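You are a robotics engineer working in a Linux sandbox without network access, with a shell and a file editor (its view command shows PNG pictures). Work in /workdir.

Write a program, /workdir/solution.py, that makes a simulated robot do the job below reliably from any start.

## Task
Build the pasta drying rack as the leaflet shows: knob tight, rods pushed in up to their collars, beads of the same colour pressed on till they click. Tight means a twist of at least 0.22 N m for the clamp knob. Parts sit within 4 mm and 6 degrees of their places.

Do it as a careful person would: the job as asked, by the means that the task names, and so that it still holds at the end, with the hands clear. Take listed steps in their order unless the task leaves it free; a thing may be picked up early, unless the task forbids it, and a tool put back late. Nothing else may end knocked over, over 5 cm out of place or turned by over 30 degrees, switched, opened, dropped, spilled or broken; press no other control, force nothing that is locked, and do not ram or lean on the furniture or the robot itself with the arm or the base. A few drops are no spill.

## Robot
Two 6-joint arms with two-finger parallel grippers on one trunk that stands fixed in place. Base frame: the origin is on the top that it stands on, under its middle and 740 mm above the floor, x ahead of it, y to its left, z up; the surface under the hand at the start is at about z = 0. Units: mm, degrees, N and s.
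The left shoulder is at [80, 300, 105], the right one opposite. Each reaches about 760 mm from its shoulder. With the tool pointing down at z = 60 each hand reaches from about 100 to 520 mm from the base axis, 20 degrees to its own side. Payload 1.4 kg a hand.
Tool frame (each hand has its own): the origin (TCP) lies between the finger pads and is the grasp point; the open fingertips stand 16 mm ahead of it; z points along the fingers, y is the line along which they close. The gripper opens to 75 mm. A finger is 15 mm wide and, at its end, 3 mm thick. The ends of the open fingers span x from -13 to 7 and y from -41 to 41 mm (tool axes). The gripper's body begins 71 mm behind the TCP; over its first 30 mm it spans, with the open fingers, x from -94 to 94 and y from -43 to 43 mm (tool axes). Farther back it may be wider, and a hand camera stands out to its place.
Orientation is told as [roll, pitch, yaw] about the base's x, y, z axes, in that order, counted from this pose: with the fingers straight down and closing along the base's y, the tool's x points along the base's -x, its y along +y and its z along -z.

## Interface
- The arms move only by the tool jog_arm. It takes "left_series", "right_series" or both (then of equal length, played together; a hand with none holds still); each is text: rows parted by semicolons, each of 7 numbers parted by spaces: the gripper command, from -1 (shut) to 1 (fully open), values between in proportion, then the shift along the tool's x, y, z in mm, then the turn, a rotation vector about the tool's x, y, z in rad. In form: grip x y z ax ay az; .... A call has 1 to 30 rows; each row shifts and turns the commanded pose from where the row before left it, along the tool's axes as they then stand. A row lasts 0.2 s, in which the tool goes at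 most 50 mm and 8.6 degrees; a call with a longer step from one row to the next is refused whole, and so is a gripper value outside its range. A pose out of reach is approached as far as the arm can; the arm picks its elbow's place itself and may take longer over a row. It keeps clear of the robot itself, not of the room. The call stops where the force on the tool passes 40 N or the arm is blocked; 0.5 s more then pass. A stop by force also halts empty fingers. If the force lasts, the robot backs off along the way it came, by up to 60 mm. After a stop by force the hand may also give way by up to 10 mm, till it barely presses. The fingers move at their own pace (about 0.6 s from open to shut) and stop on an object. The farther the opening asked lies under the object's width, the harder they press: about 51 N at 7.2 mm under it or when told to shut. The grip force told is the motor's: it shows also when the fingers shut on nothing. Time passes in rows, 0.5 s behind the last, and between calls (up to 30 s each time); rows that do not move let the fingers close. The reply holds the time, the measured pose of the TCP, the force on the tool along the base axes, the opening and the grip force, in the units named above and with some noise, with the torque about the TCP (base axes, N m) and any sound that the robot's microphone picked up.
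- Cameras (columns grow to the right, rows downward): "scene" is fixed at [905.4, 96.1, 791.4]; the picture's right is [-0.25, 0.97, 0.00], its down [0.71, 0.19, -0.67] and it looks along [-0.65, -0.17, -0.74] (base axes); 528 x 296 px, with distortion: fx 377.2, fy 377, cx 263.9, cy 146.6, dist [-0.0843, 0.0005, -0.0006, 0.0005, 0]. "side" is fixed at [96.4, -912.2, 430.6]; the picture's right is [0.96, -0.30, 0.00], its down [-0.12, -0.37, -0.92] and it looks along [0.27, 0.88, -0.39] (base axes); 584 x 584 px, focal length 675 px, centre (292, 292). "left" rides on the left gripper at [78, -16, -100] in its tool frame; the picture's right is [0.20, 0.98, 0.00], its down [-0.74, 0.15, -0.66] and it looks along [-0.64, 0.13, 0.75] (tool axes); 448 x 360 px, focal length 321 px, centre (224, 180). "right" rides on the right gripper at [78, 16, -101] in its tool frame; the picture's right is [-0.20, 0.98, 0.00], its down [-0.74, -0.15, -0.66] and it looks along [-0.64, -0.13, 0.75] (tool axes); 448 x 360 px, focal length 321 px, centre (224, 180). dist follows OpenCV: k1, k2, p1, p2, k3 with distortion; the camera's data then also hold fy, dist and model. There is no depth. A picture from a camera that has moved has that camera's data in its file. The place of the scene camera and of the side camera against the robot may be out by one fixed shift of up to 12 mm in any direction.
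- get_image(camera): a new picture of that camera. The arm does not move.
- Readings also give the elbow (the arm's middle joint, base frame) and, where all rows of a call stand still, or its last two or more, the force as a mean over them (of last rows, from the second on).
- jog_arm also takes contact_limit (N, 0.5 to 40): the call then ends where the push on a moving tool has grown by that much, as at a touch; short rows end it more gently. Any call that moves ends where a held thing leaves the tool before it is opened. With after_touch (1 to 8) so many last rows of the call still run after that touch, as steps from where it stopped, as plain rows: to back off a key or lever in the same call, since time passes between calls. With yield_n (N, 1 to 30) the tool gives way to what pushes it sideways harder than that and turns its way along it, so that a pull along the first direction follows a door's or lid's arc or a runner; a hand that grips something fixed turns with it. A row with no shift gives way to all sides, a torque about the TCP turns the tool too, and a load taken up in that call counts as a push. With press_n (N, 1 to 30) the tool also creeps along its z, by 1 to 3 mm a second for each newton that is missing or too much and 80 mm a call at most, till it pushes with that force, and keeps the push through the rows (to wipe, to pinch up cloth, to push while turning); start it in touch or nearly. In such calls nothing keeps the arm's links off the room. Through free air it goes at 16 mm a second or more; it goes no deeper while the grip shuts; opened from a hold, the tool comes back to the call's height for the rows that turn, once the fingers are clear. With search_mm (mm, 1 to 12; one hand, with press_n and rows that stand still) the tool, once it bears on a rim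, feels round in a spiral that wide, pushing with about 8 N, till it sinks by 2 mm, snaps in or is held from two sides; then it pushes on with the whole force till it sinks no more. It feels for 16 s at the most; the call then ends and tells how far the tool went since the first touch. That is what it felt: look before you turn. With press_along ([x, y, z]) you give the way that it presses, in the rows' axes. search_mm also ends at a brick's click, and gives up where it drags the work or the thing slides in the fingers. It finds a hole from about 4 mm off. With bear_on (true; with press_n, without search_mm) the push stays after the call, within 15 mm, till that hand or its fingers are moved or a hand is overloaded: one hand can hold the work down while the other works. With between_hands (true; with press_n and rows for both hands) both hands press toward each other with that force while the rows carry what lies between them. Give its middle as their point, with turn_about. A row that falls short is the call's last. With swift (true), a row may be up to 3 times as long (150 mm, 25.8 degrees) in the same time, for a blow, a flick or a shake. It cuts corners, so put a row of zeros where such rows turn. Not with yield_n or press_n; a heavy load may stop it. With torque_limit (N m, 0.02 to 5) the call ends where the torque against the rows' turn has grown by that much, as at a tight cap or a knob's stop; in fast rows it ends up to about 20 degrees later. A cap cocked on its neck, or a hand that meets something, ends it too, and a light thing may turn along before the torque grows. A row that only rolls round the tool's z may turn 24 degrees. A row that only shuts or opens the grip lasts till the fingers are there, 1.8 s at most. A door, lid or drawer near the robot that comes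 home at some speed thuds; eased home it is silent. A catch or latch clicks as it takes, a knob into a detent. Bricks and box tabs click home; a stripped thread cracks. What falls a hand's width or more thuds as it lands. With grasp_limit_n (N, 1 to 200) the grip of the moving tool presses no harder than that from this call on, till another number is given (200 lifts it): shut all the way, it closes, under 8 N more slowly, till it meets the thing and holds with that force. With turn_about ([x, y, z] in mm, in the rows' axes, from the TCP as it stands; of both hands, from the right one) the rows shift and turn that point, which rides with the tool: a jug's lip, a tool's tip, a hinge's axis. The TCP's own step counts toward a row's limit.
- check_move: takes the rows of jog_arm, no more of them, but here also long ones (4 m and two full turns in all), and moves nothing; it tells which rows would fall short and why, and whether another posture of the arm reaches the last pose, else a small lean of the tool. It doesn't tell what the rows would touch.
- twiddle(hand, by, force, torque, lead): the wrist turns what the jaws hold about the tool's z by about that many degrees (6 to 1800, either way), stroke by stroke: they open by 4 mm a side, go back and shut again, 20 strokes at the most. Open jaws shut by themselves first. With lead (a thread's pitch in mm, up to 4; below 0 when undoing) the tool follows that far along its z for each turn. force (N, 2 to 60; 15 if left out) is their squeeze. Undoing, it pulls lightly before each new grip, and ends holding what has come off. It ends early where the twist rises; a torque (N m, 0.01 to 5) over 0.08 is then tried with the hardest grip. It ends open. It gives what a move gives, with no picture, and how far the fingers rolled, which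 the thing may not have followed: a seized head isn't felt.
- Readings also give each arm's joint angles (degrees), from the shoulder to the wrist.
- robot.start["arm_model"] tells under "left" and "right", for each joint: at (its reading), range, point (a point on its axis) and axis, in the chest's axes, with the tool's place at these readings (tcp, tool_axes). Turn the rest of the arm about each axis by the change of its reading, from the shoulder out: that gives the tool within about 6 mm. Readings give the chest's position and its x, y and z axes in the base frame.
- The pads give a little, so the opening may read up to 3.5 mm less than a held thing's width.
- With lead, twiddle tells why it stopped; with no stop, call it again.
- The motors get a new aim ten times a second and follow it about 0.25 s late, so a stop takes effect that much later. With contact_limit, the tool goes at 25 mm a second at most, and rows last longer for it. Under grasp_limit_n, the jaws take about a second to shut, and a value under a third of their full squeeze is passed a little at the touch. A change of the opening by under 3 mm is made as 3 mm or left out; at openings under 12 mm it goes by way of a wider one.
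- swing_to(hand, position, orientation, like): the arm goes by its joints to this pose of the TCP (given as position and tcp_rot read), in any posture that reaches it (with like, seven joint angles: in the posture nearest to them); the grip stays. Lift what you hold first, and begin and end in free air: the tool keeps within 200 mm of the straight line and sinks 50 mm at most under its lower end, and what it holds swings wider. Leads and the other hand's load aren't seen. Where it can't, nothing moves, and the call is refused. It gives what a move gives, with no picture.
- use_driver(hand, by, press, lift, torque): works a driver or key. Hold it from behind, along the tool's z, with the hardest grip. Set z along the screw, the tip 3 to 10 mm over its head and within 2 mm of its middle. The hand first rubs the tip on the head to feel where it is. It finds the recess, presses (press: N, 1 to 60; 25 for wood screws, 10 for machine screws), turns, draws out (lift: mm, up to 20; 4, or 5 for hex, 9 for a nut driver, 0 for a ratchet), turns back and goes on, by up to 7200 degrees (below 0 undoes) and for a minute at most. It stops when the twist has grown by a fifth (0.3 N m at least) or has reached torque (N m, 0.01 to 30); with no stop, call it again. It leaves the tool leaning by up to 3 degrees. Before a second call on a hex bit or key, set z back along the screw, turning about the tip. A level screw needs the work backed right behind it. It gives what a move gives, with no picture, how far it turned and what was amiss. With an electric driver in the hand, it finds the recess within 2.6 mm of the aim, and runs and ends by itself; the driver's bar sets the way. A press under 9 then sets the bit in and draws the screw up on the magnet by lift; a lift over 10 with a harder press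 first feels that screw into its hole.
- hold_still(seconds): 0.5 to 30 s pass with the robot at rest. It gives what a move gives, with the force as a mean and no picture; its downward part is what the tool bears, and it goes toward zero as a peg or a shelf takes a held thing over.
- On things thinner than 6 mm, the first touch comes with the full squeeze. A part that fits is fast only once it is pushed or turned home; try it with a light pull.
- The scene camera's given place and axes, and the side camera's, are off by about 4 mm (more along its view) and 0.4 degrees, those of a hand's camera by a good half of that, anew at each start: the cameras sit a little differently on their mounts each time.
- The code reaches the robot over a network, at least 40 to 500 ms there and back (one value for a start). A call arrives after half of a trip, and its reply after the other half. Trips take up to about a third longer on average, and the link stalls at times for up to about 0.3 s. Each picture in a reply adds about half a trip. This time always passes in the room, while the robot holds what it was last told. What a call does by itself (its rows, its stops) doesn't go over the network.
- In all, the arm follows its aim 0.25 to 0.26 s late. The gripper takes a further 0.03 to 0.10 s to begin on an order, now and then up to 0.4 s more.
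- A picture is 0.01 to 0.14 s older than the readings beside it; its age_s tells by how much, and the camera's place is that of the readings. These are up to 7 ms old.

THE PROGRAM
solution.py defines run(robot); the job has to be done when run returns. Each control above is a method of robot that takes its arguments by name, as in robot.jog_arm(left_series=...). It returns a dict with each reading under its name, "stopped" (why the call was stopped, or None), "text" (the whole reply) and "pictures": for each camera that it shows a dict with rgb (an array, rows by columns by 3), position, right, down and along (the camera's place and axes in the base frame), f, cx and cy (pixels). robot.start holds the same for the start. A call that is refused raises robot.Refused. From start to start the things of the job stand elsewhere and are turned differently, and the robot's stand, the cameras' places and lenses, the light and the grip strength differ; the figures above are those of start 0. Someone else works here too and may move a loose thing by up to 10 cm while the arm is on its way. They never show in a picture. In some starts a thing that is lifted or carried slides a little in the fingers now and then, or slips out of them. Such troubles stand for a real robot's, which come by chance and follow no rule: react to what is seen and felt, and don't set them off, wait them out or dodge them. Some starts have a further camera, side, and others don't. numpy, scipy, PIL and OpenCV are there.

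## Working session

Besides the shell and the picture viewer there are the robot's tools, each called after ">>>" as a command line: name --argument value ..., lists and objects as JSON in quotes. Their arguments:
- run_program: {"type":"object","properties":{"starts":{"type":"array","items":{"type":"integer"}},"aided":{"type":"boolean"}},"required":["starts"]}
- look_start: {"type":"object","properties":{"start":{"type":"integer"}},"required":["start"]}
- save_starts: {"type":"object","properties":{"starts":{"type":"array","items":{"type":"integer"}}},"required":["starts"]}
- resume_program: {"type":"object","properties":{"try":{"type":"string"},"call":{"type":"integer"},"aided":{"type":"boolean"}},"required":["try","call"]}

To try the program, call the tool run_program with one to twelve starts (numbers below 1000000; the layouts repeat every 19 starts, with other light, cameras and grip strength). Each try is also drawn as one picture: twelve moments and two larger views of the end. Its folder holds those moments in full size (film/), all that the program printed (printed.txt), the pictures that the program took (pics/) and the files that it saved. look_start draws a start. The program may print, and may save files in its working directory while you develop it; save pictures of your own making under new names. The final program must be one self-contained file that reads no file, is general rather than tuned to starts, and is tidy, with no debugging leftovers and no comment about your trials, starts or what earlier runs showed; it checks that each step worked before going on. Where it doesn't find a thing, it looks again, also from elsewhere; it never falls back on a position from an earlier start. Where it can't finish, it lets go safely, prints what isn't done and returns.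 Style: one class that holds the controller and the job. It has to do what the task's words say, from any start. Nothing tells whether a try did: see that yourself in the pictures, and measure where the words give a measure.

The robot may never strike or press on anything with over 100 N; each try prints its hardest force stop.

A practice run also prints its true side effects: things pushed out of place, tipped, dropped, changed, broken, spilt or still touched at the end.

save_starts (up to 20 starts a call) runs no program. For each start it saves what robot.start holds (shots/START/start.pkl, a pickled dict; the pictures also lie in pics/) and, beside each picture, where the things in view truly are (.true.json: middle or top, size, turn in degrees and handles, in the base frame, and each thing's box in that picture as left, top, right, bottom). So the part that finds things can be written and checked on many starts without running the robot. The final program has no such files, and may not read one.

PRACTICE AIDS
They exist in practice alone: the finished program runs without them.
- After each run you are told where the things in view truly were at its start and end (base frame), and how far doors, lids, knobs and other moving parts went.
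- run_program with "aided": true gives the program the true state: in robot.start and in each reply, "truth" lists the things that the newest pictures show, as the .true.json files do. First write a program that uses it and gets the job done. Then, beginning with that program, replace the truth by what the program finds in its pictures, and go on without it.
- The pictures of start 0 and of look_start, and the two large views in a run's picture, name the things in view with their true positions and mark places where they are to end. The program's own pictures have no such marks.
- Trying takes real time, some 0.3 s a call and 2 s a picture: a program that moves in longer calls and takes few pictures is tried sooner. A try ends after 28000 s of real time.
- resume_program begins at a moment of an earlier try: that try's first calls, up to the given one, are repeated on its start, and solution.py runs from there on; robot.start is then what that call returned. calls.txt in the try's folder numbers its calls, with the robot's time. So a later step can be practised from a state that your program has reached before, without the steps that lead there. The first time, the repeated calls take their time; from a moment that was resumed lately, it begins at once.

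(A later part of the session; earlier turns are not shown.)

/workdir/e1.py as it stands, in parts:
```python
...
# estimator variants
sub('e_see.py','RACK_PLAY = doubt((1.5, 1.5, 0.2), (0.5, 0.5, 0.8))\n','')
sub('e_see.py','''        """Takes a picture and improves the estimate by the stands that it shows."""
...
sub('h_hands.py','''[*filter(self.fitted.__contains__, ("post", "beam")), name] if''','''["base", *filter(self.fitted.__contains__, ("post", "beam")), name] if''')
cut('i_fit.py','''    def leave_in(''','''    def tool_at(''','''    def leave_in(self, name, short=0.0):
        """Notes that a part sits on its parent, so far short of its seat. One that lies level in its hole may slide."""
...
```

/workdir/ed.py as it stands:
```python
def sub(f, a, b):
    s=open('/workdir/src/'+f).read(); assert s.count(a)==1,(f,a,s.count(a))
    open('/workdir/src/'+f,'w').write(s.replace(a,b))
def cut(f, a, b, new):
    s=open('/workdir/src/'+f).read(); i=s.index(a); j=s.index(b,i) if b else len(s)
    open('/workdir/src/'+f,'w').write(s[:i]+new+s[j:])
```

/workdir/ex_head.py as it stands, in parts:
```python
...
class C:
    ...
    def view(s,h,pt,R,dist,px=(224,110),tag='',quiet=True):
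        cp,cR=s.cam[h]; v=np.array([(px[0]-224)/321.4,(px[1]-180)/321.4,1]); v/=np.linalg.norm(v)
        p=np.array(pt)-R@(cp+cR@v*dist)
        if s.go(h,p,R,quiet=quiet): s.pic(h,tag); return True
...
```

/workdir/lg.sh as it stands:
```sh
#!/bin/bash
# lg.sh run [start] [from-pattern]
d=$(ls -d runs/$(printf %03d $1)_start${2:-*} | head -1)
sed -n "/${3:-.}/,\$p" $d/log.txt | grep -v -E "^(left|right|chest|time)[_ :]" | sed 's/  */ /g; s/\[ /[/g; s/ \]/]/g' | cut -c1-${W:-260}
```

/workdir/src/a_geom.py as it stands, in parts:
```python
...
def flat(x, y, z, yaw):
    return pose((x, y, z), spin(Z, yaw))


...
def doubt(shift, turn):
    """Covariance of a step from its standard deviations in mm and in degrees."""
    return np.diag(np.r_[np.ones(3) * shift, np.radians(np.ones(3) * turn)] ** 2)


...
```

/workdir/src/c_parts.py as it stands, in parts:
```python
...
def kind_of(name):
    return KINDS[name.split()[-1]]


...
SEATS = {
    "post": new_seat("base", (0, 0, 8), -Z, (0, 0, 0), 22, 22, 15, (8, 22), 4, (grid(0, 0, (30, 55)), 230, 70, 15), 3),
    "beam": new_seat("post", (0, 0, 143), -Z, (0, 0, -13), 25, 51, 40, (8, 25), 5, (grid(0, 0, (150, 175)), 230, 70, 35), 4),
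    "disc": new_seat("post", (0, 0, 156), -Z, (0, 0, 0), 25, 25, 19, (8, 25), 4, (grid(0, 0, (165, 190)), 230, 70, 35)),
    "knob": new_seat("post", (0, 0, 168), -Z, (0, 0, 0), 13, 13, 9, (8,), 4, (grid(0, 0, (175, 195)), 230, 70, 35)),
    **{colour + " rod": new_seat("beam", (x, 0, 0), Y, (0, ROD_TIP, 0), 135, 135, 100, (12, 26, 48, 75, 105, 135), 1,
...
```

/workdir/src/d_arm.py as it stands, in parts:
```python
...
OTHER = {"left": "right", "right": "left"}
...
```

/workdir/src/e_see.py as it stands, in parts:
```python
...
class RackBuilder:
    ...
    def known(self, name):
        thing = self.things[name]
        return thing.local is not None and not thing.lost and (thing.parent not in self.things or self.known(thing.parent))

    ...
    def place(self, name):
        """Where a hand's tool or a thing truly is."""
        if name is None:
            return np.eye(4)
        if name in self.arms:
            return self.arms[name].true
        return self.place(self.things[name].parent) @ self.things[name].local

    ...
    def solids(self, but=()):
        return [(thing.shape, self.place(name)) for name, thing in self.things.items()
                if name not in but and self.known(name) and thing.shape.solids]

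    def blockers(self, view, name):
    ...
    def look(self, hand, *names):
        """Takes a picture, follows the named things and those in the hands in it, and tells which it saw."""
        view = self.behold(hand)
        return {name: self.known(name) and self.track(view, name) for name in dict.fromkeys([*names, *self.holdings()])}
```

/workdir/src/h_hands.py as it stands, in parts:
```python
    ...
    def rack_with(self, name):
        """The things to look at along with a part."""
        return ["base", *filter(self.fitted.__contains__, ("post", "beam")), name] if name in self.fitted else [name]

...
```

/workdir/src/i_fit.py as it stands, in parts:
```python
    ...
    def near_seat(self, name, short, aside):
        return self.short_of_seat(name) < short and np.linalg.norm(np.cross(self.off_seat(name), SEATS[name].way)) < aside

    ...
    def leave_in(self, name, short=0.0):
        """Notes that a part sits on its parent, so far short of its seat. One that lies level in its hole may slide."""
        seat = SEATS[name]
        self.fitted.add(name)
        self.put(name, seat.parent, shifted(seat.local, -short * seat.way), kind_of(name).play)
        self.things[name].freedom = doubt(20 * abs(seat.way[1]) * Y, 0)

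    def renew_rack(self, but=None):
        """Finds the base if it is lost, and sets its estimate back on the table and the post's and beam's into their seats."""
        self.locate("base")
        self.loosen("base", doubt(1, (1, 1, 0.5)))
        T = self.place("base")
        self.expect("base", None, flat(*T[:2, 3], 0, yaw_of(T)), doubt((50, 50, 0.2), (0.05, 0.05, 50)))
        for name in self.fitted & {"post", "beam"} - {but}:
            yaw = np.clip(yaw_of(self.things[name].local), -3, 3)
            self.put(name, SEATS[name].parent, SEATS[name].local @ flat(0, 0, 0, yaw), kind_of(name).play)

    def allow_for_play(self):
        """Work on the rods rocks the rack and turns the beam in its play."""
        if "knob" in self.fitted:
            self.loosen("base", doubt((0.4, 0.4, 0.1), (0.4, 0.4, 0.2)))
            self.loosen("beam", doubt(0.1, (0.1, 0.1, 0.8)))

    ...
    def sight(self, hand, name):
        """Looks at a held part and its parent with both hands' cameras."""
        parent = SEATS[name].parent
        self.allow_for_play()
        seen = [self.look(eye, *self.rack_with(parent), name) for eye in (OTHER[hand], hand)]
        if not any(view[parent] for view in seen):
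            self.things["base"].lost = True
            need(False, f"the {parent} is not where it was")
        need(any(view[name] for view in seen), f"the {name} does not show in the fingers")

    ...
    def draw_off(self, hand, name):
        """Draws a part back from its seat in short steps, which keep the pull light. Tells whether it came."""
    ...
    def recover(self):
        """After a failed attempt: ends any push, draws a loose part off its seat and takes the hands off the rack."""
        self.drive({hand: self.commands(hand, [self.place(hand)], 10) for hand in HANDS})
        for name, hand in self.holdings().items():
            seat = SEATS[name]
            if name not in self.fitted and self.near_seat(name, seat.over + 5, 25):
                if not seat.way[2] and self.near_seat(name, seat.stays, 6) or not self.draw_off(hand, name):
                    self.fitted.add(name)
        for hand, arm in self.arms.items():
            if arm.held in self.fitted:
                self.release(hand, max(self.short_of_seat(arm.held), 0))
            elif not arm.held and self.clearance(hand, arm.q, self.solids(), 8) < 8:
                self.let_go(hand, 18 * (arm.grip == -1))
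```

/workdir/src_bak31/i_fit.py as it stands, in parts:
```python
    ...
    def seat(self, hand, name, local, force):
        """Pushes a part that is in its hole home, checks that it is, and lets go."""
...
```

```bash
cd /workdir && W=200 ./lg.sh 35 26 "STEP start_knob" | grep -v "^ *\(tray\|holder\)" | sed -n '14,70p'; echo ------; W=200 ./lg.sh 35 60 "STEP start_knob" | grep -v "^ *\(tray\|holder\)" | sed -n '22,50p'; echo -----; grep -B3 -A3 -i "stop" runs/035_start57/log.txt | cut -c1-260 | head -40
```

```text
 knob True m0.63 n85 d[2.1 -0.4 -0.2] [-0.1 -0.9 0.] -> [447.9 237.7 43.2] y-0.0 t0.4
#131 t220 l 15r d[-81.4 -213.4 163.3] at[362.8 25.3 231.1] dq[0.2 0.6 -0.1 -0.4 0.1 0.3] F[3.5 -2.3 3.] M[0.05, 0.06, 0.03] g32.1 
#132 t224 r 14r d[63. 233.5 35.5] at[309.6 -98.3 241.4] dq[0.1 0.1 0.1 -0.7 -0.4 -0.] F[-0.1 0.2 0.3] M[0.0, -0.05, -0.06] g75.0 
#133 t224 PIC right
 post True m0.74 n43 d[-0. 0.6 0.6] [0.1 0.1 0.1] -> [366.2 18.8 8.1] y-5.0 t0.0
 beam True m0.86 n538 d[0.2 -0.9 0.8] [0.3 0.3 0.3] -> [366.6 18.2 151.3] y-5.3 t0.2
 knob True m0.72 n63 d[0.9 0. -0.4] [0.2 -0.1 -0.] -> [366.7 22.4 205.3] y-19.9 t0.2
#134 t224 PIC left
 post True m0.80 n30 d[0.4 0.2 0.1] [0. 0. 0.] -> [366.4 18.6 8.1] y-4.9 t0.1
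 beam True m0.88 n129 d[-0.1 -0.2 0.1] [-0.3 -0. -0.3] -> [366.7 18.4 151.3] y-5.5 t0.1
 knob True m0.67 n85 d[0.2 0. 0.] [0.2 0.2 -0.] -> [366.6 22.2 204.9] y-19.9 t0.2
#135 t226 l 6r d[0. -4.8 -13.] at[362.8 19.9 216.7] dq[-0. -0.1 0.4 -0.8 -0. 0.1] F[0. -1.3 -0.1] M[0.01, 0.04, -0.01] g32.1 
#136 t228 l 6r d[0.8 -0.7 -8.4] at[363.7 19.2 208.3] dq[-0.3 0.1 0.6 -0.5 -0.4 -0.3] F[0.9 -1. 3.3] M[0.09, 0.0, 0.02] g32.1 
#137 t228 PIC right
 beam True m0.86 n541 d[1. -1.7 0.3] [0.4 0.5 -0.1] -> [367.1 18. 151.4] y-5.5 t0.3
 knob True m0.67 n59 d[0.1 0.2 0.3] [0. -0.1 0.] -> [367.6 16.4 183.8] y-20.0 t0.6
#138 t228 PIC left
 beam True m0.89 n114 d[0.3 -1.3 0.6] [-0. 0.4 -0.2] -> [367.3 17.6 151.4] y-5.5 t0.4
 knob True m0.65 n86 d[-0.1 0.1 -0.1] [0.2 0.4 -0.] -> [368.1 16.9 183.2] y-20.0 t0.5
!!! FAIL the post is not where it was
=== RECOVER
 TRUTH post [366 18 99] y-96 t1 e[1 0 -1] | beam [366 17 151] y-96 t1 e[1 1 0] | disc [366 18 170] y-139 t1 e[1 0 0] | knob [367 17 198] y57 t1 e[1 0 0]
#139 t229 l 1r d[0.2 0.1 0.3] at[364.2 19.9 208.3] dq[-0.4 0.1 0.2 -0.6 -0.5 -0.2] F[0.4 -1.3 1.4] M[0.02, 0.06, 0.05] g32.1 
#139 t229 r 1r d[-0.4 -0. -0.9] at[310.6 -97.3 239.8] dq[0. 0.1 -0.1 -0.6 -0.3 0.] F[0.8 -0.1 -0.9] M[-0.02, 0.01, 0.0] g75.0 
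#140 t231 l 4r d[1.6 -0.9 1.4] at[365.8 18.9 209.7] dq[-0.3 -0.5 -0.7 0.2 0.2 -0.2] F[0.6 -1.5 -1.8] M[-0.1, -0.06, 0.02] g32.1 
#141 t232 l 4r d[2. -1.7 0.8] at[367.8 17.3 210.5] dq[-0.4 -0.5 -0.8 0.4 -0.4 -0.3] F[-2. 0.9 -5.1] M[-0.14, -0.14, 0.01] g32.1 
#142 t234 l 5r d[1.6 -1.4 4.7] at[369.4 15.9 215.2] dq[-0.3 -0.3 -0.2 -0.1 -0.2 -0.2] F[-1.4 0.1 -0.6] M[-0.05, 0.04, -0.01] g32.1 
#143 t235 l 4r d[1.5 -0.2 8.1] at[371. 15.7 223.3] dq[-0.2 0.3 -0.4 0.1 -0.3 -0.1] F[-3.3 3.2 -4.2] M[-0.07, -0.04, 0.01] g32.1 
#144 t237 r 7r d[-62.2 20.2 -102.3] at[248.4 -77.1 137.6] dq[0.2 0.5 0. -0.2 0.1 0.3] F[-1.6 -1.5 -2.1] M[-0.01, -0.01, 0.0] g75.0 
#145 t237 PIC right
 base True m0.71 n252 d[-8.1 -8.7 0.7] [0.4 0.5 -0.5] -> [367.7 18.8 0.] y-5.8 t0.1
 find base True 0.8s [(0.6, [376, 27, 0], -5, 0), (0.59, [367, 12, 0], -5, 0), (0.4, [361, 18, 0], -5, 0), (0.23, [367, 27, 0], -15, 0)]
#146 t241 r 10r d[-3. -256.3 68.1] at[246.1 -333.2 205.1] dq[-0.2 -0.2 -0. 0. -0.3 -0.1] F[-1.4 2. -4.2] M[-0.02, -0.06, -0.06] g75.0 
#147 t242 l 2r d[-7. 5.7 2.2] at[364.1 21.4 226.4] dq[-0. -0.3 0.2 -0.3 -0.1 -0.1] F[2.6 -2.5 1.9] M[0.05, 0.06, 0.05] g32.1 
#148 t245 r 14r d[64.9 235. 35.2] at[311.1 -98.2 240.6] dq[0. 0.1 -0.1 -0.5 -0.6 -0.2] F[-1.3 -1.6 -1.] M[-0.02, 0.01, 0.0] g75.0 
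#149 t245 PIC right
 post True m0.76 n44 d[-1.3 0.9 0.5] [0.1 0.3 0.2] -> [367.2 19.2 8.] y-5.4 t0.0
 beam True m0.86 n537 d[-0.5 -1.1 0.8] [0.3 0.2 0.4] -> [366.9 18.4 151.3] y-5.6 t0.2
 knob True m0.73 n64 d[0.1 0.1 0.] [0.1 -0. -0.] -> [367.7 19. 200.5] y-20.4 t0.5
#150 t245 PIC left
 post True m0.66 n32 d[0.1 -0.5 0.2] [0. 0. 0.] -> [366.8 18.2 8.1] y-5.3 t0.1
 beam True m0.88 n131 d[-0.1 0.6 0.1] [-0.3 -0.1 -0.1] -> [366.9 18.5 151.2] y-5.6 t0.1
 knob True m0.65 n85 d[0.1 -0. -0.] [0.1 0.1 -0.] -> [367.4 19.2 200.2] y-20.4 t0.5
#151 t247 l 4r d[0.1 -0.6 -7.2] at[363.8 21.2 217.9] dq[-0. -0.3 0.2 -0.4 -0.1 -0.] F[1.7 0. 1.2] M[0.01, 0.01, -0.02] g32.1 
#152 t249 l 6r d[-0.9 0.5 -9.7] at[362.8 21.7 208.2] dq[-0. 0.1 0.1 -0.3 -0.4 -0.2] F[-1.6 1.2 -1.2] M[0.01, 0.08, 0.02] g32.1 
#153 t249 PIC right
 beam True m0.85 n539 d[-0.9 -0.8 0.3] [0.2 -0.1 0.1] -> [366.7 18.4 151.2] y-5.6 t0.1
 knob True m0.67 n60 d[0.1 0.1 -0.1] [0.1 -0. -0.] -> [366.8 18.8 183.3] y-20.3 t0.3
#154 t249 PIC left
 beam True m0.88 n116 d[-0.1 0.2 0.2] [-0.1 -0. 0.1] -> [366.6 18.5 151.3] y-5.6 t0.1
 knob True m0.65 n83 d[0.1 0. -0.1] [0. -0.9 -0.] -> [366.6 18.5 183.2] y-20.4 t0.3
!!! FAIL the post is not where it was
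=== RECOVER
 TRUTH post [365 18 99] y-96 t0 e[2 0 -1] | beam [364 19 151] y-96 t0 e[3 0 0] | disc [364 19 170] y-139 t0 e[3 -1 0] | knob [364 18 198] y56 t0 e[3 1 0]
#155 t250 l 1r d[-0.6 -0.6 0.3] at[362. 20.7 208.3] dq[-0.1 -0.3 0.2 -0.4 -0.5 -0.3] F[1.5 -0.3 0.8] M[-0.01, 0.02, 0.05] g32.1 
#155 t250 r 1r d[-0.3 0.1 -0.3] at[312.1 -97.7 239.8] dq[-0. 0.2 -0.2 -0.5 -0.5 -0.1] F[-0.8 -0.6 -1.2] M[-0.04, -0.02, 0.01] g75.0 
#156 t252 l 5r d[0.6 -1. 4.6] at[362.7 19.6 212.9] dq[0. -0.6 -0.3 0.1 -0. -0.1] F[-1.6 2.2 -4.1] M[-0.08, -0.07, 0.04] g32.1 
------
#154 t293 PIC left
 post True m0.58 n30 d[0.6 0.8 -0.2] [-0.1 0.1 0.] -> [226.8 0.6 7.8] y3.2 t0.0
 beam True m0.86 n203 d[1. -0.5 2.] [-0.6 0.3 0.1] -> [227.4 0.6 151.6] y3.4 t0.2
 knob True m0.58 n82 d[0.2 0.1 -0.2] [0.6 -0.8 -0.] -> [227. 4.4 203.8] y-86.3 t0.3
#155 t296 l 6r d[0.7 -3.8 -13.3] at[225.1 4.2 214.2] dq[-0.1 0.4 -0.5 -0. -0.5 -0.3] F[0.8 -0.1 1.6] M[0.03, 0.03, 0.0] g32.1 
#156 t298 l 6r d[-0.7 -0.5 -6.6] at[224.4 3.8 207.6] dq[-0.2 0. 0.3 -0.6 -0.2 0.1] F[1.3 -1.8 3.8] M[0.14, 0.1, 0.0] g32.1 
#157 t298 PIC right
 beam True m0.86 n517 d[0.2 0.3 1.4] [0.6 -0.1 -0.1] -> [227.4 0.7 151.9] y3.4 t0.2
 knob True m0.70 n62 d[0. 0.2 0.6] [0.1 0.3 -0.] -> [226.9 -0.1 184.2] y-87.2 t0.0
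#158 t298 PIC left
 beam True m0.85 n236 d[-0.5 -0.2 0.] [-0.2 0.1 -0.3] -> [227. 0.8 151.5] y3.3 t0.2
 knob True m0.56 n84 d[-0.1 -0.2 -0.1] [0.2 -0.5 -0.] -> [226.8 0.8 184.] y-87.2 t0.1
!!! FAIL the post is not where it was
=== RECOVER
 TRUTH post [226 0 99] y-87 t0 e[1 1 -1] | beam [225 0 151] y-87 t0 e[2 1 1] | disc [226 0 170] y-118 t0 e[1 1 0] | knob [225 -1 198] y109 t0 e[2 2 1]
#159 t300 l 1r d[0.4 0.4 0.] at[224.8 5. 207.8] dq[-0.4 0.1 -0.5 -0.1 -0.3 -0.2] F[0.3 -0.5 0.6] M[-0.04, 0.09, 0.03] g32.1 
#159 t300 r 1r d[-1.2 1.2 0.5] at[166.2 -117.4 240.5] dq[-1.7 0.2 0.9 -0.9 -1.6 -1.6] F[-0.9 -0.5 2.] M[-0.08, 0.06, -0.09] g55.3 
#160 t301 l 4r d[0.9 -1.2 4.9] at[225.7 3.7 212.7] dq[-0.3 -0. -1.4 0.8 -0.2 -0.3] F[-0.3 -0.4 -4.3] M[-0.14, -0.07, 0.02] g32.1 
#161 t303 l 4r d[1.3 -0.8 5.1] at[227. 2.9 217.7] dq[-0.2 -0. -1.3 0.7 -0.1 -0.1] F[-0.6 0. -3.4] M[-0.12, -0.05, 0.02] g32.1 
#162 t304 l 4r d[0.9 -1.2 4.4] at[227.9 1.8 222.1] dq[-0.4 0. -1.5 0.8 -0.3 -0.3] F[-0.2 1.4 -5.1] M[-0.14, -0.02, 0.0] g32.1 
#163 t306 r 7r d[-46.5 -15.7 -45.9] at[119.6 -133. 194.5] dq[-1.4 0.1 0.7 -0.7 -0.3 -1.2] F[0.9 0.1 0.8] M[0.02, 0.01, -0.01] g55.3 
#164 t306 PIC right
 base True m0.82 n219 d[0.4 7.6 0.6] [0.5 0. -0.4] -> [226.5 2.3 0.] y3.0 t0.1
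 find base True 0.6s [(0.71, [227, -5, 0], 3, 0), (0.7, [227, 1, 0], 3, 0), (0.45, [221, 1, 0], 3, 0), (0.45, [221, -5, 0], 3, 0)]
#165 t310 r 12r d[120.7 -196.5 13.9] at[239.9 -330.8 207.9] dq[0.1 1.2 0.2 -1.2 -0.3 0.1] F[-1.1 1.2 -3.1] M[0.04, 0.01, -0.06] g55.3 
#166 t311 l 2r d[-2.7 3.3 -3.1] at[225. 5.4 219.] dq[0.1 -0.7 -0.7 0.3 0.4 0.1] F[2.9 -4.1 0.5] M[-0.22, -0.1, 0.0] g32.1 
#167 t315 r 14r d[-72.6 215. 34.5] at[167.2 -115.8 242.4] dq[-1.8 -0. 1.1 -1. -1.6 -1.8] F[0.5 1. 3.6] M[-0.05, 0.05, -0.06] g55.3 
#168 t315 PIC right
 post True m0.55 n41 d[-0.6 0.7 0.5] [0.2 0.2 0.1] -> [226.3 2.4 8.] y2.9 t0.0
-----
#202 t440 l 5r  d[ 0.9 -0.1  7.7] at[360.7 -58.5 224.3] dq[-0.1 -1.1 -0.  -0.7  0.5 -0.1] F[-1.1  1.3 -5.5] M[-0.07, -0.01, -0.05] g32.1 
   LAY ANEW knob
#203 t444 r 15r  d[ -76.3 -141.1  -34.2] at[ 250.4 -330.6  205.8] dq[ 0.  -0.2  0.5 -0.2  0.2  0.6] F[ 1.2  0.3 -0.1] M[0.03, -0.03, 0.03] g53.7 
#204 t449 l 22r  d[  9.4  20.  -23.9] at[370.2 -38.4 200.6] dq[0. 0. 0. 0. 0. 0.] F[-1.5 -1.1  5.5] M[0.84, 0.21, 0.11] g36.9 stops so far: 1, the hardest at 40 N | stopped in row 21 (left hand): the force on the tool passed its limit at 40 N (the readings are
!!! FAIL there is no way to lay the knob down
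=== RECOVER
      TRUTH post [365 -60  99] y88 t4 e[ 0 -4 -1] | beam [364 -57 152] y-92 t4 e[ 1 -7 -1] | disc [363 -56 171] y-138 t5 e[ 2 -8 -1] | knob [363 -54 199] y51 t4 e[15 13 -6]
#205 t450 l 1r  d[-0.8 -0.2  0.8] at[369.4 -38.6 201.4] dq[-0.  -0.5  0.4 -0.6  0.3 -0.1] F[-0.1 -2.7  1.4] M[0.44, -0.12, 0.08] g36.9 stops so far: 1, the hardest at 40 N
#205 t450 r 1r  d[-0.1 -0.  -0. ] at[ 250.4 -330.4  205.7] dq[-0.1 -0.2  0.5 -0.1  0.1  0.5] F[ 0.3  0.8 -0.7] M[-0.02, 0.01, 0.02] g53.7 stops so far: 1, the hardest at 40 N
#206 t454 r 15r  d[ 80.7 114.6 -68.2] at[ 331.2 -215.8  137.5] dq[ 0.2  0.5  0.3 -0.3  0.1 -0. ] F[ 0.8 -0.1  2. ] M[-0.02, 0.0, -0.05] g53.7 stops so far: 1, the hardest at 40 N
#207 t454 PIC right
    base         True m0.71 n170 d[-0.4 -0.3  0.5] [  0.1   0.2 -10. ] -> [365.1 -64.7   0.1] y-1.7 t0.0
   find base True 0.6s [(0.6, [366, -64, 0], 8, 0), (0.59, [366, -55, 0], -2, 0), (0.59, [360, -64, 0], -2, 0), (0.59, [360, -70, 0], -2, 0)]
#208 t458 r 15r  d[ -79.9 -113.5   66.4] at[ 250.3 -329.8  203.4] dq[-0.2 -0.5  0.2 -0.1  0.4  1. ] F[ 0.3  0.8 -1.3] M[-0.03, -0.02, 0.07] g53.7 stops so far: 1, the hardest at 40 N
#209 t462 l 16r  d[-13.5 -18.9   8.4] at[355.4 -58.1 209.7] dq[ 0.4 -0.8 -1.9 -0.7  1.1 -1.5] F[-3.2  3.  -3.5] M[-0.02, -0.08, -0.02] g32.1 stops so far: 1, the hardest at 40 N
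#210 t467 r 15r  d[ 76.9 139.4  36.4] at[ 327.3 -190.4  240. ] dq[ 0.3 -0.   0.3 -1.1  0.1  0.5] F[ 0.8 -1.1  0.3] M[-0.01, 0.06, 0.0] g53.7 stops so far: 1, the hardest at 40 N
#211 t467 PIC right
    post         False m0.18 n17 d[-1.2  0.3 -0. ] [-0.  -0.1  0. ] -> [365.1 -64.7   8. ] y-2.0 t0.0
    beam         True m0.82 n543 d[2.4 0.2 0.4] [0.2 0.4 1.1] -> [367.1 -64.4 151.1] y-0.7 t0.2
--
!!! FAIL the post is not where it was
=== RECOVER
      TRUTH base [367 -64  15] y-91 t0 e[0 0 2] | post [367 -64  99] y89 t0 e[ 0  0 -1] | beam [367 -64 151] y-91 t0 e[0 0 0] | disc [366 -64 170] y-136 t0 e[1 0 0] | knob [365 -73 211] y124 t34 e[ -6  12 -12]
#213 t469 l 1r  d[-1.2  2.2 -6.5] at[354.  -55.4 203.3] dq[ 0.5 -0.6 -2.  -0.6  1.2 -1.3] F[ 3.3 -4.3  2. ] M[0.02, 0.0, -0.03] g32.1 stops so far: 1, the hardest at 40 N
#213 t469 r 1r  d[1.2 0.7 0.1] at[ 327.  -189.7  240.2] dq[ 0.1 -0.3  0.5 -0.7  0.   0.3] F[ 0.9 -0.7  0.5] M[0.0, -0.02, 0.01] g53.7 stops so far: 1, the hardest at 40 N
#214 t471 l 5r  d[-2.   3.4  1.9] at[352.  -52.  205.2] dq[ 0.5  0.3 -3.8  0.5  1.2 -1.4] F[-1.7  1.8 -2.7] M[0.0, -0.01, -0.01] g32.1 stops so far: 1, the hardest at 40 N
#215 t472 l 5r  d[-2.   3.8  1.7] at[350.  -48.2 206.9] dq[ 0.6  0.3 -3.9  0.4  1.3 -1.3] F[-1.8  1.3 -2.2] M[-0.01, -0.02, 0.02] g32.1 stops so far: 1, the hardest at 40 N
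#216 t474 l 4r  d[-1.6  3.2  1.7] at[348.4 -45.  208.6] dq[ 0.6  0.2 -3.8  0.5  1.3 -1.3] F[-2.6  1.5 -2.2] M[-0.04, -0.03, 0.05] g32.1 stops so far: 1, the hardest at 40 N
#217 t475 l 1r  d[-2.   3.1 -8.7] at[346.4 -41.9 199.9] dq[ 0.3 -0.5 -2.7 -0.5  0.8 -1.2] F[ 2.7 -3.9  2.3] M[0.03, 0.01, -0.04] g31.8 stops so far: 1, the hardest at 40 N
#218 t476 l 1r  d[-0.  -0.  -0.2] at[346.3 -41.9 199.7] dq[ 0.4 -0.5 -2.7 -0.5  1.  -1.4] F[ 0.8 -1.1  0.5] M[0.03, -0.02, 0.0] g53.7 heard: thud | stops so far: 1, the hardest at 40 N
#219 t478 l 7r  d[-13.8  17.8  33. ] at[332.5 -24.1 232.7] dq[ 0.4  0.7 -4.6  0.9  1.  -1.7] F[-3.9  3.4 -4. ] M[-0.05, -0.05, -0.01] g53.7 stops so far: 1, the hardest at 40 N
=== END start_knob True
      TRUTH disc [366 -64 170] y-137 t0 e[1 0 0] | knob [363 138  31] y165 t66 e[   4 -202  167]
=== CHECKPOINT tighten_knob 219
=== STEP tighten_knob t478 cpu143 23:53:43
#220 t481 l 12r  d[-87.8 348.7 -30.7] at[244.7 324.6 202. ] dq[ 0.3 -0.8 -0.7 -0.8  0.8 -0.7] F[-0.2 -0.6 -1.3] M[0.02, 0.0, 0.01] g53.7 left hand out of reach, approached as far as the arm can: row 12 (row 12: joint 4 at its end (1 is at the shou | stops so f
#221 t485 r 15r  d[ -75.9 -139.7  -34.1] at[ 251.1 -329.4  206.2] dq[-0.3 -0.3  0.7 -0.2  0.4  0.8] F[1.2 0.  2.1] M[0.0, 0.02, 0.08] g53.7 stops so far: 1, the hardest at 40 N
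#222 t487 r 9r  d[ 19.4 215.5 -25.4] at[ 270.5 -113.9  180.8] dq[-0.1  0.5 -0.2 -0.1  0.3  0.5] F[-0.4 -1.4 -0.8] M[0.02, 0.0, 0.01] g53.7 stops so far: 1, the hardest at 40 N
#223 t487 PIC right
    base         True m0.85 n134 d[0.5 5.5 0.6] [0.2 0.2 0.1] -> [367.6 -64.8   0. ] y-1.0 t0.0
```

```bash
cd /workdir && python3 - <<'E'
from ed import *
sub('i_fit.py','''        """Looks at a held part and its parent with both hands' cameras."""
        parent = SEATS[name].parent
        self.allow_for_play()
        seen = [self.look(eye, *self.rack_with(parent), name) for eye in (OTHER[hand], hand)]
        if not any(view[parent] for view in seen):
''','''        """Looks at a held part and its parent with both hands' cameras. The beam may stand in for the parent."""
        parent = SEATS[name].parent
        self.allow_for_play()
        seen = [self.look(eye, *self.rack_with(parent), name) for eye in (OTHER[hand], hand)]
        if not any(view.get(other) for view in seen for other in {parent} | self.fitted & {"beam"}):
''')
sub('i_fit.py','''        """Notes that a part sits on its parent, so far short of its seat. One that lies level in its hole may slide."""''','''        """Notes that a part sits on its parent, so far short of its seat, and may slide there."""''')
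sub('i_fit.py','doubt(20 * abs(seat.way[1]) * Y, 0)','doubt(20 * np.abs(seat.way), 0)')
sub('i_fit.py','''flat(0, 0, 0, yaw), kind_of(name).play)
''','''flat(0, 0, 0, yaw), kind_of(name).play)
            self.things[name].freedom = doubt(0, 0)
''')
sub('i_fit.py','''if not seat.way[2] and self.near_seat(name, seat.stays, 6) or not self.draw_off(hand, name):''','''if self.near_seat(name, min(seat.stays, seat.depth - 3), 6) or not self.draw_off(hand, name):''')
sub('e_see.py','''        return [(thing.shape, self.place(name)) for name, thing in self.things.items()
                if name not in but and self.known(name) and thing.shape.solids]
''','''        """The things' shapes and poses; a rack that is lost counts where it was last."""
        return [(thing.shape, self.place(name)) for name, thing in self.things.items()
                if name not in but and (self.known(name) or name in self.fitted) and thing.shape.solids]
''')
E
sed -n 1,140p src/a_geom.py
```

```text
"""Builds the pasta drying rack: post, beam, disc, knob, four rods and four beads."""
import re
from functools import lru_cache
from itertools import groupby, islice, product
from types import SimpleNamespace

import cv2
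import numpy as np
from scipy.linalg import block_diag
from scipy.sparse.csgraph import dijkstra
from scipy.spatial import ConvexHull
from scipy.spatial.transform import Rotation

X, Y, Z = np.eye(3)
TOOL_DOWN = np.diag([-1.0, 1.0, -1.0])
PAINTS = ("any", "tray", "wood", "brown", "dark", "paper", "red", "yellow", "green", "blue")


def need(condition, complaint):
    """Ends the present attempt at a step unless the condition holds."""
    if not condition:
        raise RuntimeError(complaint)


# ---------------------------------------------------------------- poses (4 x 4, mm)

def unit(v):
    v = np.asarray(v, float)
    return v / np.maximum(np.linalg.norm(v, axis=-1, keepdims=True), 1e-12)


def rot(vector):
    """Rotation matrix of a rotation vector in radians."""
    return cv2.Rodrigues(np.asarray(vector, float))[0]


def spin(axis, degrees):
    return rot(unit(axis) * np.radians(degrees))


def rotvec(R):
    if R.trace() < -0.9:
        return Rotation.from_matrix(R).as_rotvec()
    skew = np.array([R[2, 1] - R[1, 2], R[0, 2] - R[2, 0], R[1, 0] - R[0, 1]])
    return unit(skew) * np.arctan2(np.sqrt(skew @ skew), R.trace() - 1)


def angle(a, b):
    return np.degrees(np.arccos(np.clip(unit(a) @ unit(b), -1, 1)))


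def wrap(degrees, period=360.0):
    return (degrees + period / 2) % period - period / 2


def align(a, b):
    """The least rotation that takes direction a to direction b."""
    return spin(np.cross(a, b), angle(a, b))


def pose(p=(0, 0, 0), R=None):
    T = np.eye(4)
    T[:3, 3] = p
    if R is not None:
        T[:3, :3] = R
    return T


def flat(x, y, z, yaw):
    return pose((x, y, z), spin(Z, yaw))


def yaw_of(T):
    return np.degrees(np.arctan2(T[1, 0], T[0, 0]))


def inv(T):
    return pose(-T[:3, :3].T @ T[:3, 3], T[:3, :3].T)


def apply(T, points):
    return np.asarray(points, float) @ T[:3, :3].T + T[:3, 3]


def nudge(T, step):
    """T shifted and turned along its own axes."""
    return T @ pose(step[:3], rot(step[3:]))


def offset(A, B):
    """The step for which nudge(A, step) is B."""
    D = inv(A) @ B
    return np.r_[D[:3, 3], rotvec(D[:3, :3])]


def adjoint(T):
    """Turns a small step along T's own axes into the same motion told in the base frame."""
    A = block_diag(T[:3, :3], T[:3, :3])
    A[:3, 3:] = np.cross(T[:3, 3], T[:3, :3].T).T
    return A


def doubt(shift, turn):
    """Covariance of a step from its standard deviations in mm and in degrees."""
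    return np.diag(np.r_[np.ones(3) * shift, np.radians(np.ones(3) * turn)] ** 2)


def level_doubt(T, shift, turn):
    """The same for a thing at T, with the deviations told along the base frame's axes."""
    axes = adjoint(pose(R=T[:3, :3].T))
    return axes @ doubt(shift, turn) @ axes.T


def surprise(step, spread):
    return step @ np.linalg.solve(spread, step)


def size_of(step):
    """A step's length in mm and its turn in degrees."""
    return np.array([np.linalg.norm(step[:3]), np.degrees(np.linalg.norm(step[3:]))])


def shifted(T, v):
    return pose(v) @ T


def turned(T, R, pivot):
    """T turned by R about a point of the base frame."""
    return pose(pivot - R @ pivot, R) @ T


def blend(A, B, share):
    step = rotvec(A[:3, :3].T @ B[:3, :3]) * share
    return pose(A[:3, 3] + share * (B[:3, 3] - A[:3, 3]), A[:3, :3] @ rot(step))


def heading(yaw, lean, roll=0.0):
    """Tool axes with the fingers leaning from straight down toward the compass direction yaw."""
    return spin(Z, yaw) @ spin(Y, -lean) @ spin(X, roll) @ TOOL_DOWN
```

```bash
cd /workdir && ls runs | awk -F_ '$1>=24' | tr '\n' ' '; echo; W=220 ./lg.sh 35 35 | grep -v "^#.* [lr] [0-9]*r" | sed -n '1,75p'
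```

```text
024_start5 025_start5 026_start5 027_start5 028_start5 029_start5 030_start5 031_start20 031_start29 031_start38 031_start47 032_start3 033_start24 033_start28 033_start33 033_start41 034_start41 035_start21 035_start25 035_start26 035_start30 035_start35 035_start39 035_start57 035_start60 
=== CHECKPOINT survey 0
=== STEP survey t0 cpu1 23:43:03
#7 t13 PIC left
#10 t16 PIC left
#12 t19 PIC left
#14 t23 PIC right
#17 t26 PIC right
#19 t29 PIC right
 base True m0.74 n301 d[6.8 -3.8 -2.7] [-0.5 -0.3 -6.7] -> [229.2 -95.1 -0.] y3.4 t0.0
 find base True 3.9s [(0.74, [227, -94, 0], 10, 0), (0.74, [227, -103, 0], 0, 0), (0.74, [224, -94, 0], 10, 0), (0.74, [224, -103, 0], 0, 0)]
 tray True m0.74 n177 d[1.3 -1.7 -4.5] [-0.5 0. 0.1] -> [286.2 141.2 -0.] y-4.9 t0.0
 find tray True 1.6s [(0.7, [286, 142, 0], -5, 0), (0.67, [286, 142, 0], 3, 0), (0.53, [277, 133, 0], -13, 0), (0.33, [304, 124, 0], 11, 0)]
 holder True m0.65 n432 d[-3.1 -5.4 4.7] [-0.6 0.3 2.3] -> [294.9 -345.1 0.] y-2.7 t0.0
 find holder True 3.0s [(0.64, [295, -343, 0], 0, 0), (0.64, [295, -343, 0], -5, 0), (0.48, [304, -352, 0], -10, 0), (0.46, [295, -352, 0], 5, 0)]
 left fingers True m0.93 n112 d[0. -0. 0.5] [-0.3 0. 0.1] -> [161.6 141.5 206.1] y122.1 t169.8
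 left fingers True m0.89 n112 d[-0. 0. 0.2] [-0.1 0.1 0.1] -> [225.8 204.7 205.9] y149.6 t169.7
 left fingers True m0.92 n112 d[-0. 0.2 0.1] [-0. -0.1 0.3] -> [251. 299.7 206.6] y179.7 t169.5
 base True m0.85 n228 d[-6.9 17. -2.9] [0.7 2.3 1.7] -> [228.3 -86. 0.] y3.7 t0.0
 tray False m0.55 n82 d[1.4 2.8 0.6] [0.1 0. -0.] -> [282.2 146.8 -0.] y-4.7 t0.0
 base True m0.84 n81 d[-4.9 2.6 -4.1] [0.5 0.3 -0.2] -> [226. -85.1 0.] y4.2 t0.0
 tray True m0.68 n77 d[-1.6 2.6 -0.1] [0.2 0.2 0.5] -> [278.3 150.4 -0.1] y-4.4 t0.0
 tray True m0.70 n43 d[-4.9 -0.9 -1.2] [0.5 0.1 -0.2] -> [275.3 150.4 -0.1] y-4.2 t0.0
 right fingers True m0.93 n112 d[-1.7 -2.2 1.1] [0.3 0.1 -0.1] -> [161.2 -142.4 206.1] y-121.8 t169.7
 right fingers True m0.92 n112 d[-0.1 -0. 0.1] [0.1 0.1 0.1] -> [225.1 -204.9 206.1] y-150.2 t169.6
 right fingers True m0.93 n112 d[-0. -0.1 0.1] [0. 0.1 -0.1] -> [251.2 -299.3 207.1] y-179.9 t169.5
 base True m0.98 n146 d[-15.2 -49. -12.8] [-5. 6.5 -0.] -> [224. -84.9 0.1] y4.3 t0.0
 tray True m0.79 n215 d[2.7 -1.3 -0.6] [-0.2 0.3 -0.] -> [276.5 149.4 -0.1] y-4.1 t0.0
 base True m0.90 n102 d[-5.6 -0.3 -0.3] [0.1 0.3 0.2] -> [222.4 -85. 0.1] y4.1 t0.0
 leaflet True m0.86 n59 d[-5.5 -2.5 -0.4] [-0.1 0.1 0.6] -> [424.6 -92.5 -0.] y0.6 t0.0
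 leaflet True m0.81 n59 d[-2.6 5.8 0.5] [0.1 0. -0.3] -> [422.6 -89. 0.] y0.7 t0.0
 leaflet True m0.99 n43 d[2. 2.1 -0.] [-0.3 0. -0.5] -> [423.2 -88.2 0.] y0.5 t0.0
 leaflet True m0.70 n44 d[0.9 -1.1 -0.3] [-0.1 0.1 -0.2] -> [423.5 -88.3 0.] y0.4 t0.0
 leaflet True m0.77 n38 d[-1.2 -2.2 -0.] [0. 0.1 -0.] -> [423.3 -88.7 0.] y0.5 t0.0
 find leaflet True 5.5s [(0.79, [430, -90, 0], 0, 0), (0.79, [430, -90, 0], 0, 0), (0.78, [420, -80, 0], 0, 0), (0.64, [420, -90, 0], 5, 0)]
 find post False 2.0s [(0.43, [372, 234, 4], 60, 0), (0.3, [312, 234, 4], 0, 0), (0.24, [306, 234, 4], -30, 0), (0.23, [372, 234, 4], -90, 0)]
#21 t42 PIC right
#23 t46 PIC right
#25 t52 PIC right
#27 t55 PIC left
#29 t57 PIC left
#31 t61 PIC left
 red rod True m0.91 n256 d[1.3 -4. 3.8] [-0. -0.2 0.3] -> [264.9 -343.2 29.1] y-1.9 t0.0
 red rod True m0.78 n291 d[-2.1 1.4 -0.] [-0.3 0.1 -0.7] -> [263.8 -341.3 29.1] y-2.2 t0.0
 red rod True m0.86 n225 d[1.1 0.5 -0.3] [-0.3 -0. 0.4] -> [264.5 -341.1 29.1] y-2.1 t0.1
 find red rod True 4.6s [(0.72, [268, -339, 29], 1, 0), (0.72, [268, -339, 29], -2, 0), (0.72, [264, -339, 29], -2, 0), (0.72, [264, -343, 29], -2, 0)]
 yellow rod True m0.87 n288 d[-0.8 -5.6 1.9] [-0.4 -0.4 -3.1] -> [315.2 -343.7 29.1] y-2.2 t0.0
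 yellow rod True m0.84 n298 d[-0.4 0.5 -0.3] [-0.6 0.1 -0.1] -> [314.9 -343. 29.1] y-2.1 t0.1
 yellow rod True m0.89 n199 d[-1.3 0.7 -0.1] [0.1 0.1 -0.2] -> [314.3 -342.9 29.1] y-2.1 t0.1
 find yellow rod True 4.7s [(0.76, [316, -339, 29], 1, 0), (0.76, [316, -339, 29], -2, 0), (0.76, [316, -339, 29], -2, 0), (0.76, [316, -343, 29], 1, 0)]
 green rod True m0.83 n277 d[-3.1 1.5 0.] [-0.4 0. -0.] -> [364.5 -344.6 29.] y-2.0 t0.0
 green rod True m0.84 n245 d[0.4 -1.6 1.4] [-0.2 -0.3 -0.3] -> [365. -345.3 29.1] y-2.1 t0.0
 green rod True m0.86 n187 d[-1.4 -0.4 -0.3] [0.3 0.1 -0.2] -> [364.5 -345.8 29.] y-2.3 t0.1
 find green rod True 4.4s [(0.81, [368, -347, 29], -2, 0), (0.81, [364, -347, 29], -2, 0), (0.8, [368, -347, 29], -5, 0), (0.8, [368, -347, 29], -5, 0)]
 blue rod True m0.91 n242 d[1.8 0.2 0.1] [-0.4 0. -0.3] -> [213.8 -338.2 29.1] y-2.4 t0.0
 blue rod True m0.89 n240 d[1.5 -1.7 0.4] [-0.1 -0.2 0.1] -> [214.3 -338.7 29.] y-2.3 t0.0
 blue rod True m0.85 n249 d[0.3 -0.2 -0.3] [-0.4 -0. 0.1] -> [214.4 -338.7 29.] y-2.2 t0.1
 find blue rod True 5.1s [(0.85, [216, -339, 29], -2, 0), (0.85, [216, -339, 29], -2, 0), (0.85, [216, -339, 29], -2, 0), (0.85, [216, -343, 29], -2, 0)]
 find post False 4.4s [(0.43, [377, 238, 4], -90, 0), (0.41, [383, 226, 4], 0, 0), (0.4, [377, 238, 4], 60, 0), (0.38, [377, 238, 4], -30, 0)]
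 beam True m0.89 n292 d[-0.5 -2.7 1.7] [-0.1 0.3 5.2] -> [207.6 77.7 29.1] y23.3 t0.0
 beam True m0.86 n300 d[0.7 -0.6 0.7] [-0.1 0.7 0.4] -> [208.2 77.3 29.1] y23.9 t0.1
 beam True m0.95 n152 d[1.4 -1.5 1.1] [-0.3 -0.3 -0.4] -> [209. 76.2 29.1] y23.6 t0.1
 find beam True 25.6s [(0.84, [213, 74, 29], 24, 0), (0.84, [207, 80, 29], 18, 0), (0.84, [207, 80, 29], 18, 0), (0.84, [207, 74, 29], 30, 0)]
 red bead True m0.79 n99 d[0.2 -0.1 1.5] [0.3 0.1 -6.2] -> [191.3 164.8 26.] y-6.2 t0.0
 red bead True m0.79 n56 d[-0.3 0.4 0.2] [0.1 0. 0.3] -> [191.2 164.9 26.] y-6.1 t0.0
 red bead True m0.91 n39 d[-0.4 -0.4 -0.1] [0. 0. 0.3] -> [191.3 164.3 26.] y-6.0 t0.0
 find red bead True 4.3s [(0.78, [191, 164, 26], 0, 0), (0.78, [191, 164, 26], 0, 0), (0.78, [191, 164, 26], 0, 0), (0.76, [191, 164, 26], 180, 0)]
 yellow bead True m0.75 n78 d[1.8 0.7 0.4] [0.1 0. -6.7] -> [245.1 158.8 26.] y173.4 t0.0
 yellow bead True m0.77 n59 d[-1.2 0. 0.7] [-0. 0.1 0.9] -> [245.6 159.2 26.] y173.8 t0.0
 yellow bead True m0.80 n56 d[0.1 -1. 0.3] [-0. 0. 0.1] -> [245.6 159.7 26.] y173.8 t0.0
 find yellow bead True 3.4s [(0.66, [247, 160, 26], 180, 0), (0.66, [247, 160, 26], 180, 0), (0.64, [247, 160, 26], 0, 0), (0.64, [247, 160, 26], 0, 0)]
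 green bead True m0.79 n105 d[-1.7 -1.4 0.4] [0.2 0. -1.6] -> [196.7 239.1 26.] y-1.6 t0.0
 green bead True m0.73 n58 d[0.5 0.9 0.1] [0.1 -0. -1.3] -> [197.3 239.8 26.] y-2.1 t0.0
 find green bead True 2.7s [(0.82, [198, 240, 26], 180, 0), (0.82, [198, 240, 26], 180, 0), (0.79, [198, 240, 26], 150, 0), (0.79, [198, 240, 26], 150, 0)]
 blue bead True m0.84 n103 d[0.8 1.9 0.7] [0.2 -0. -1.9] -> [251.6 234.5 26.] y-1.9 t0.0
 blue bead True m0.83 n73 d[0.3 0.4 0.7] [0.1 -0. -0.7] -> [252.1 234.8 26.] y-2.4 t0.0
```

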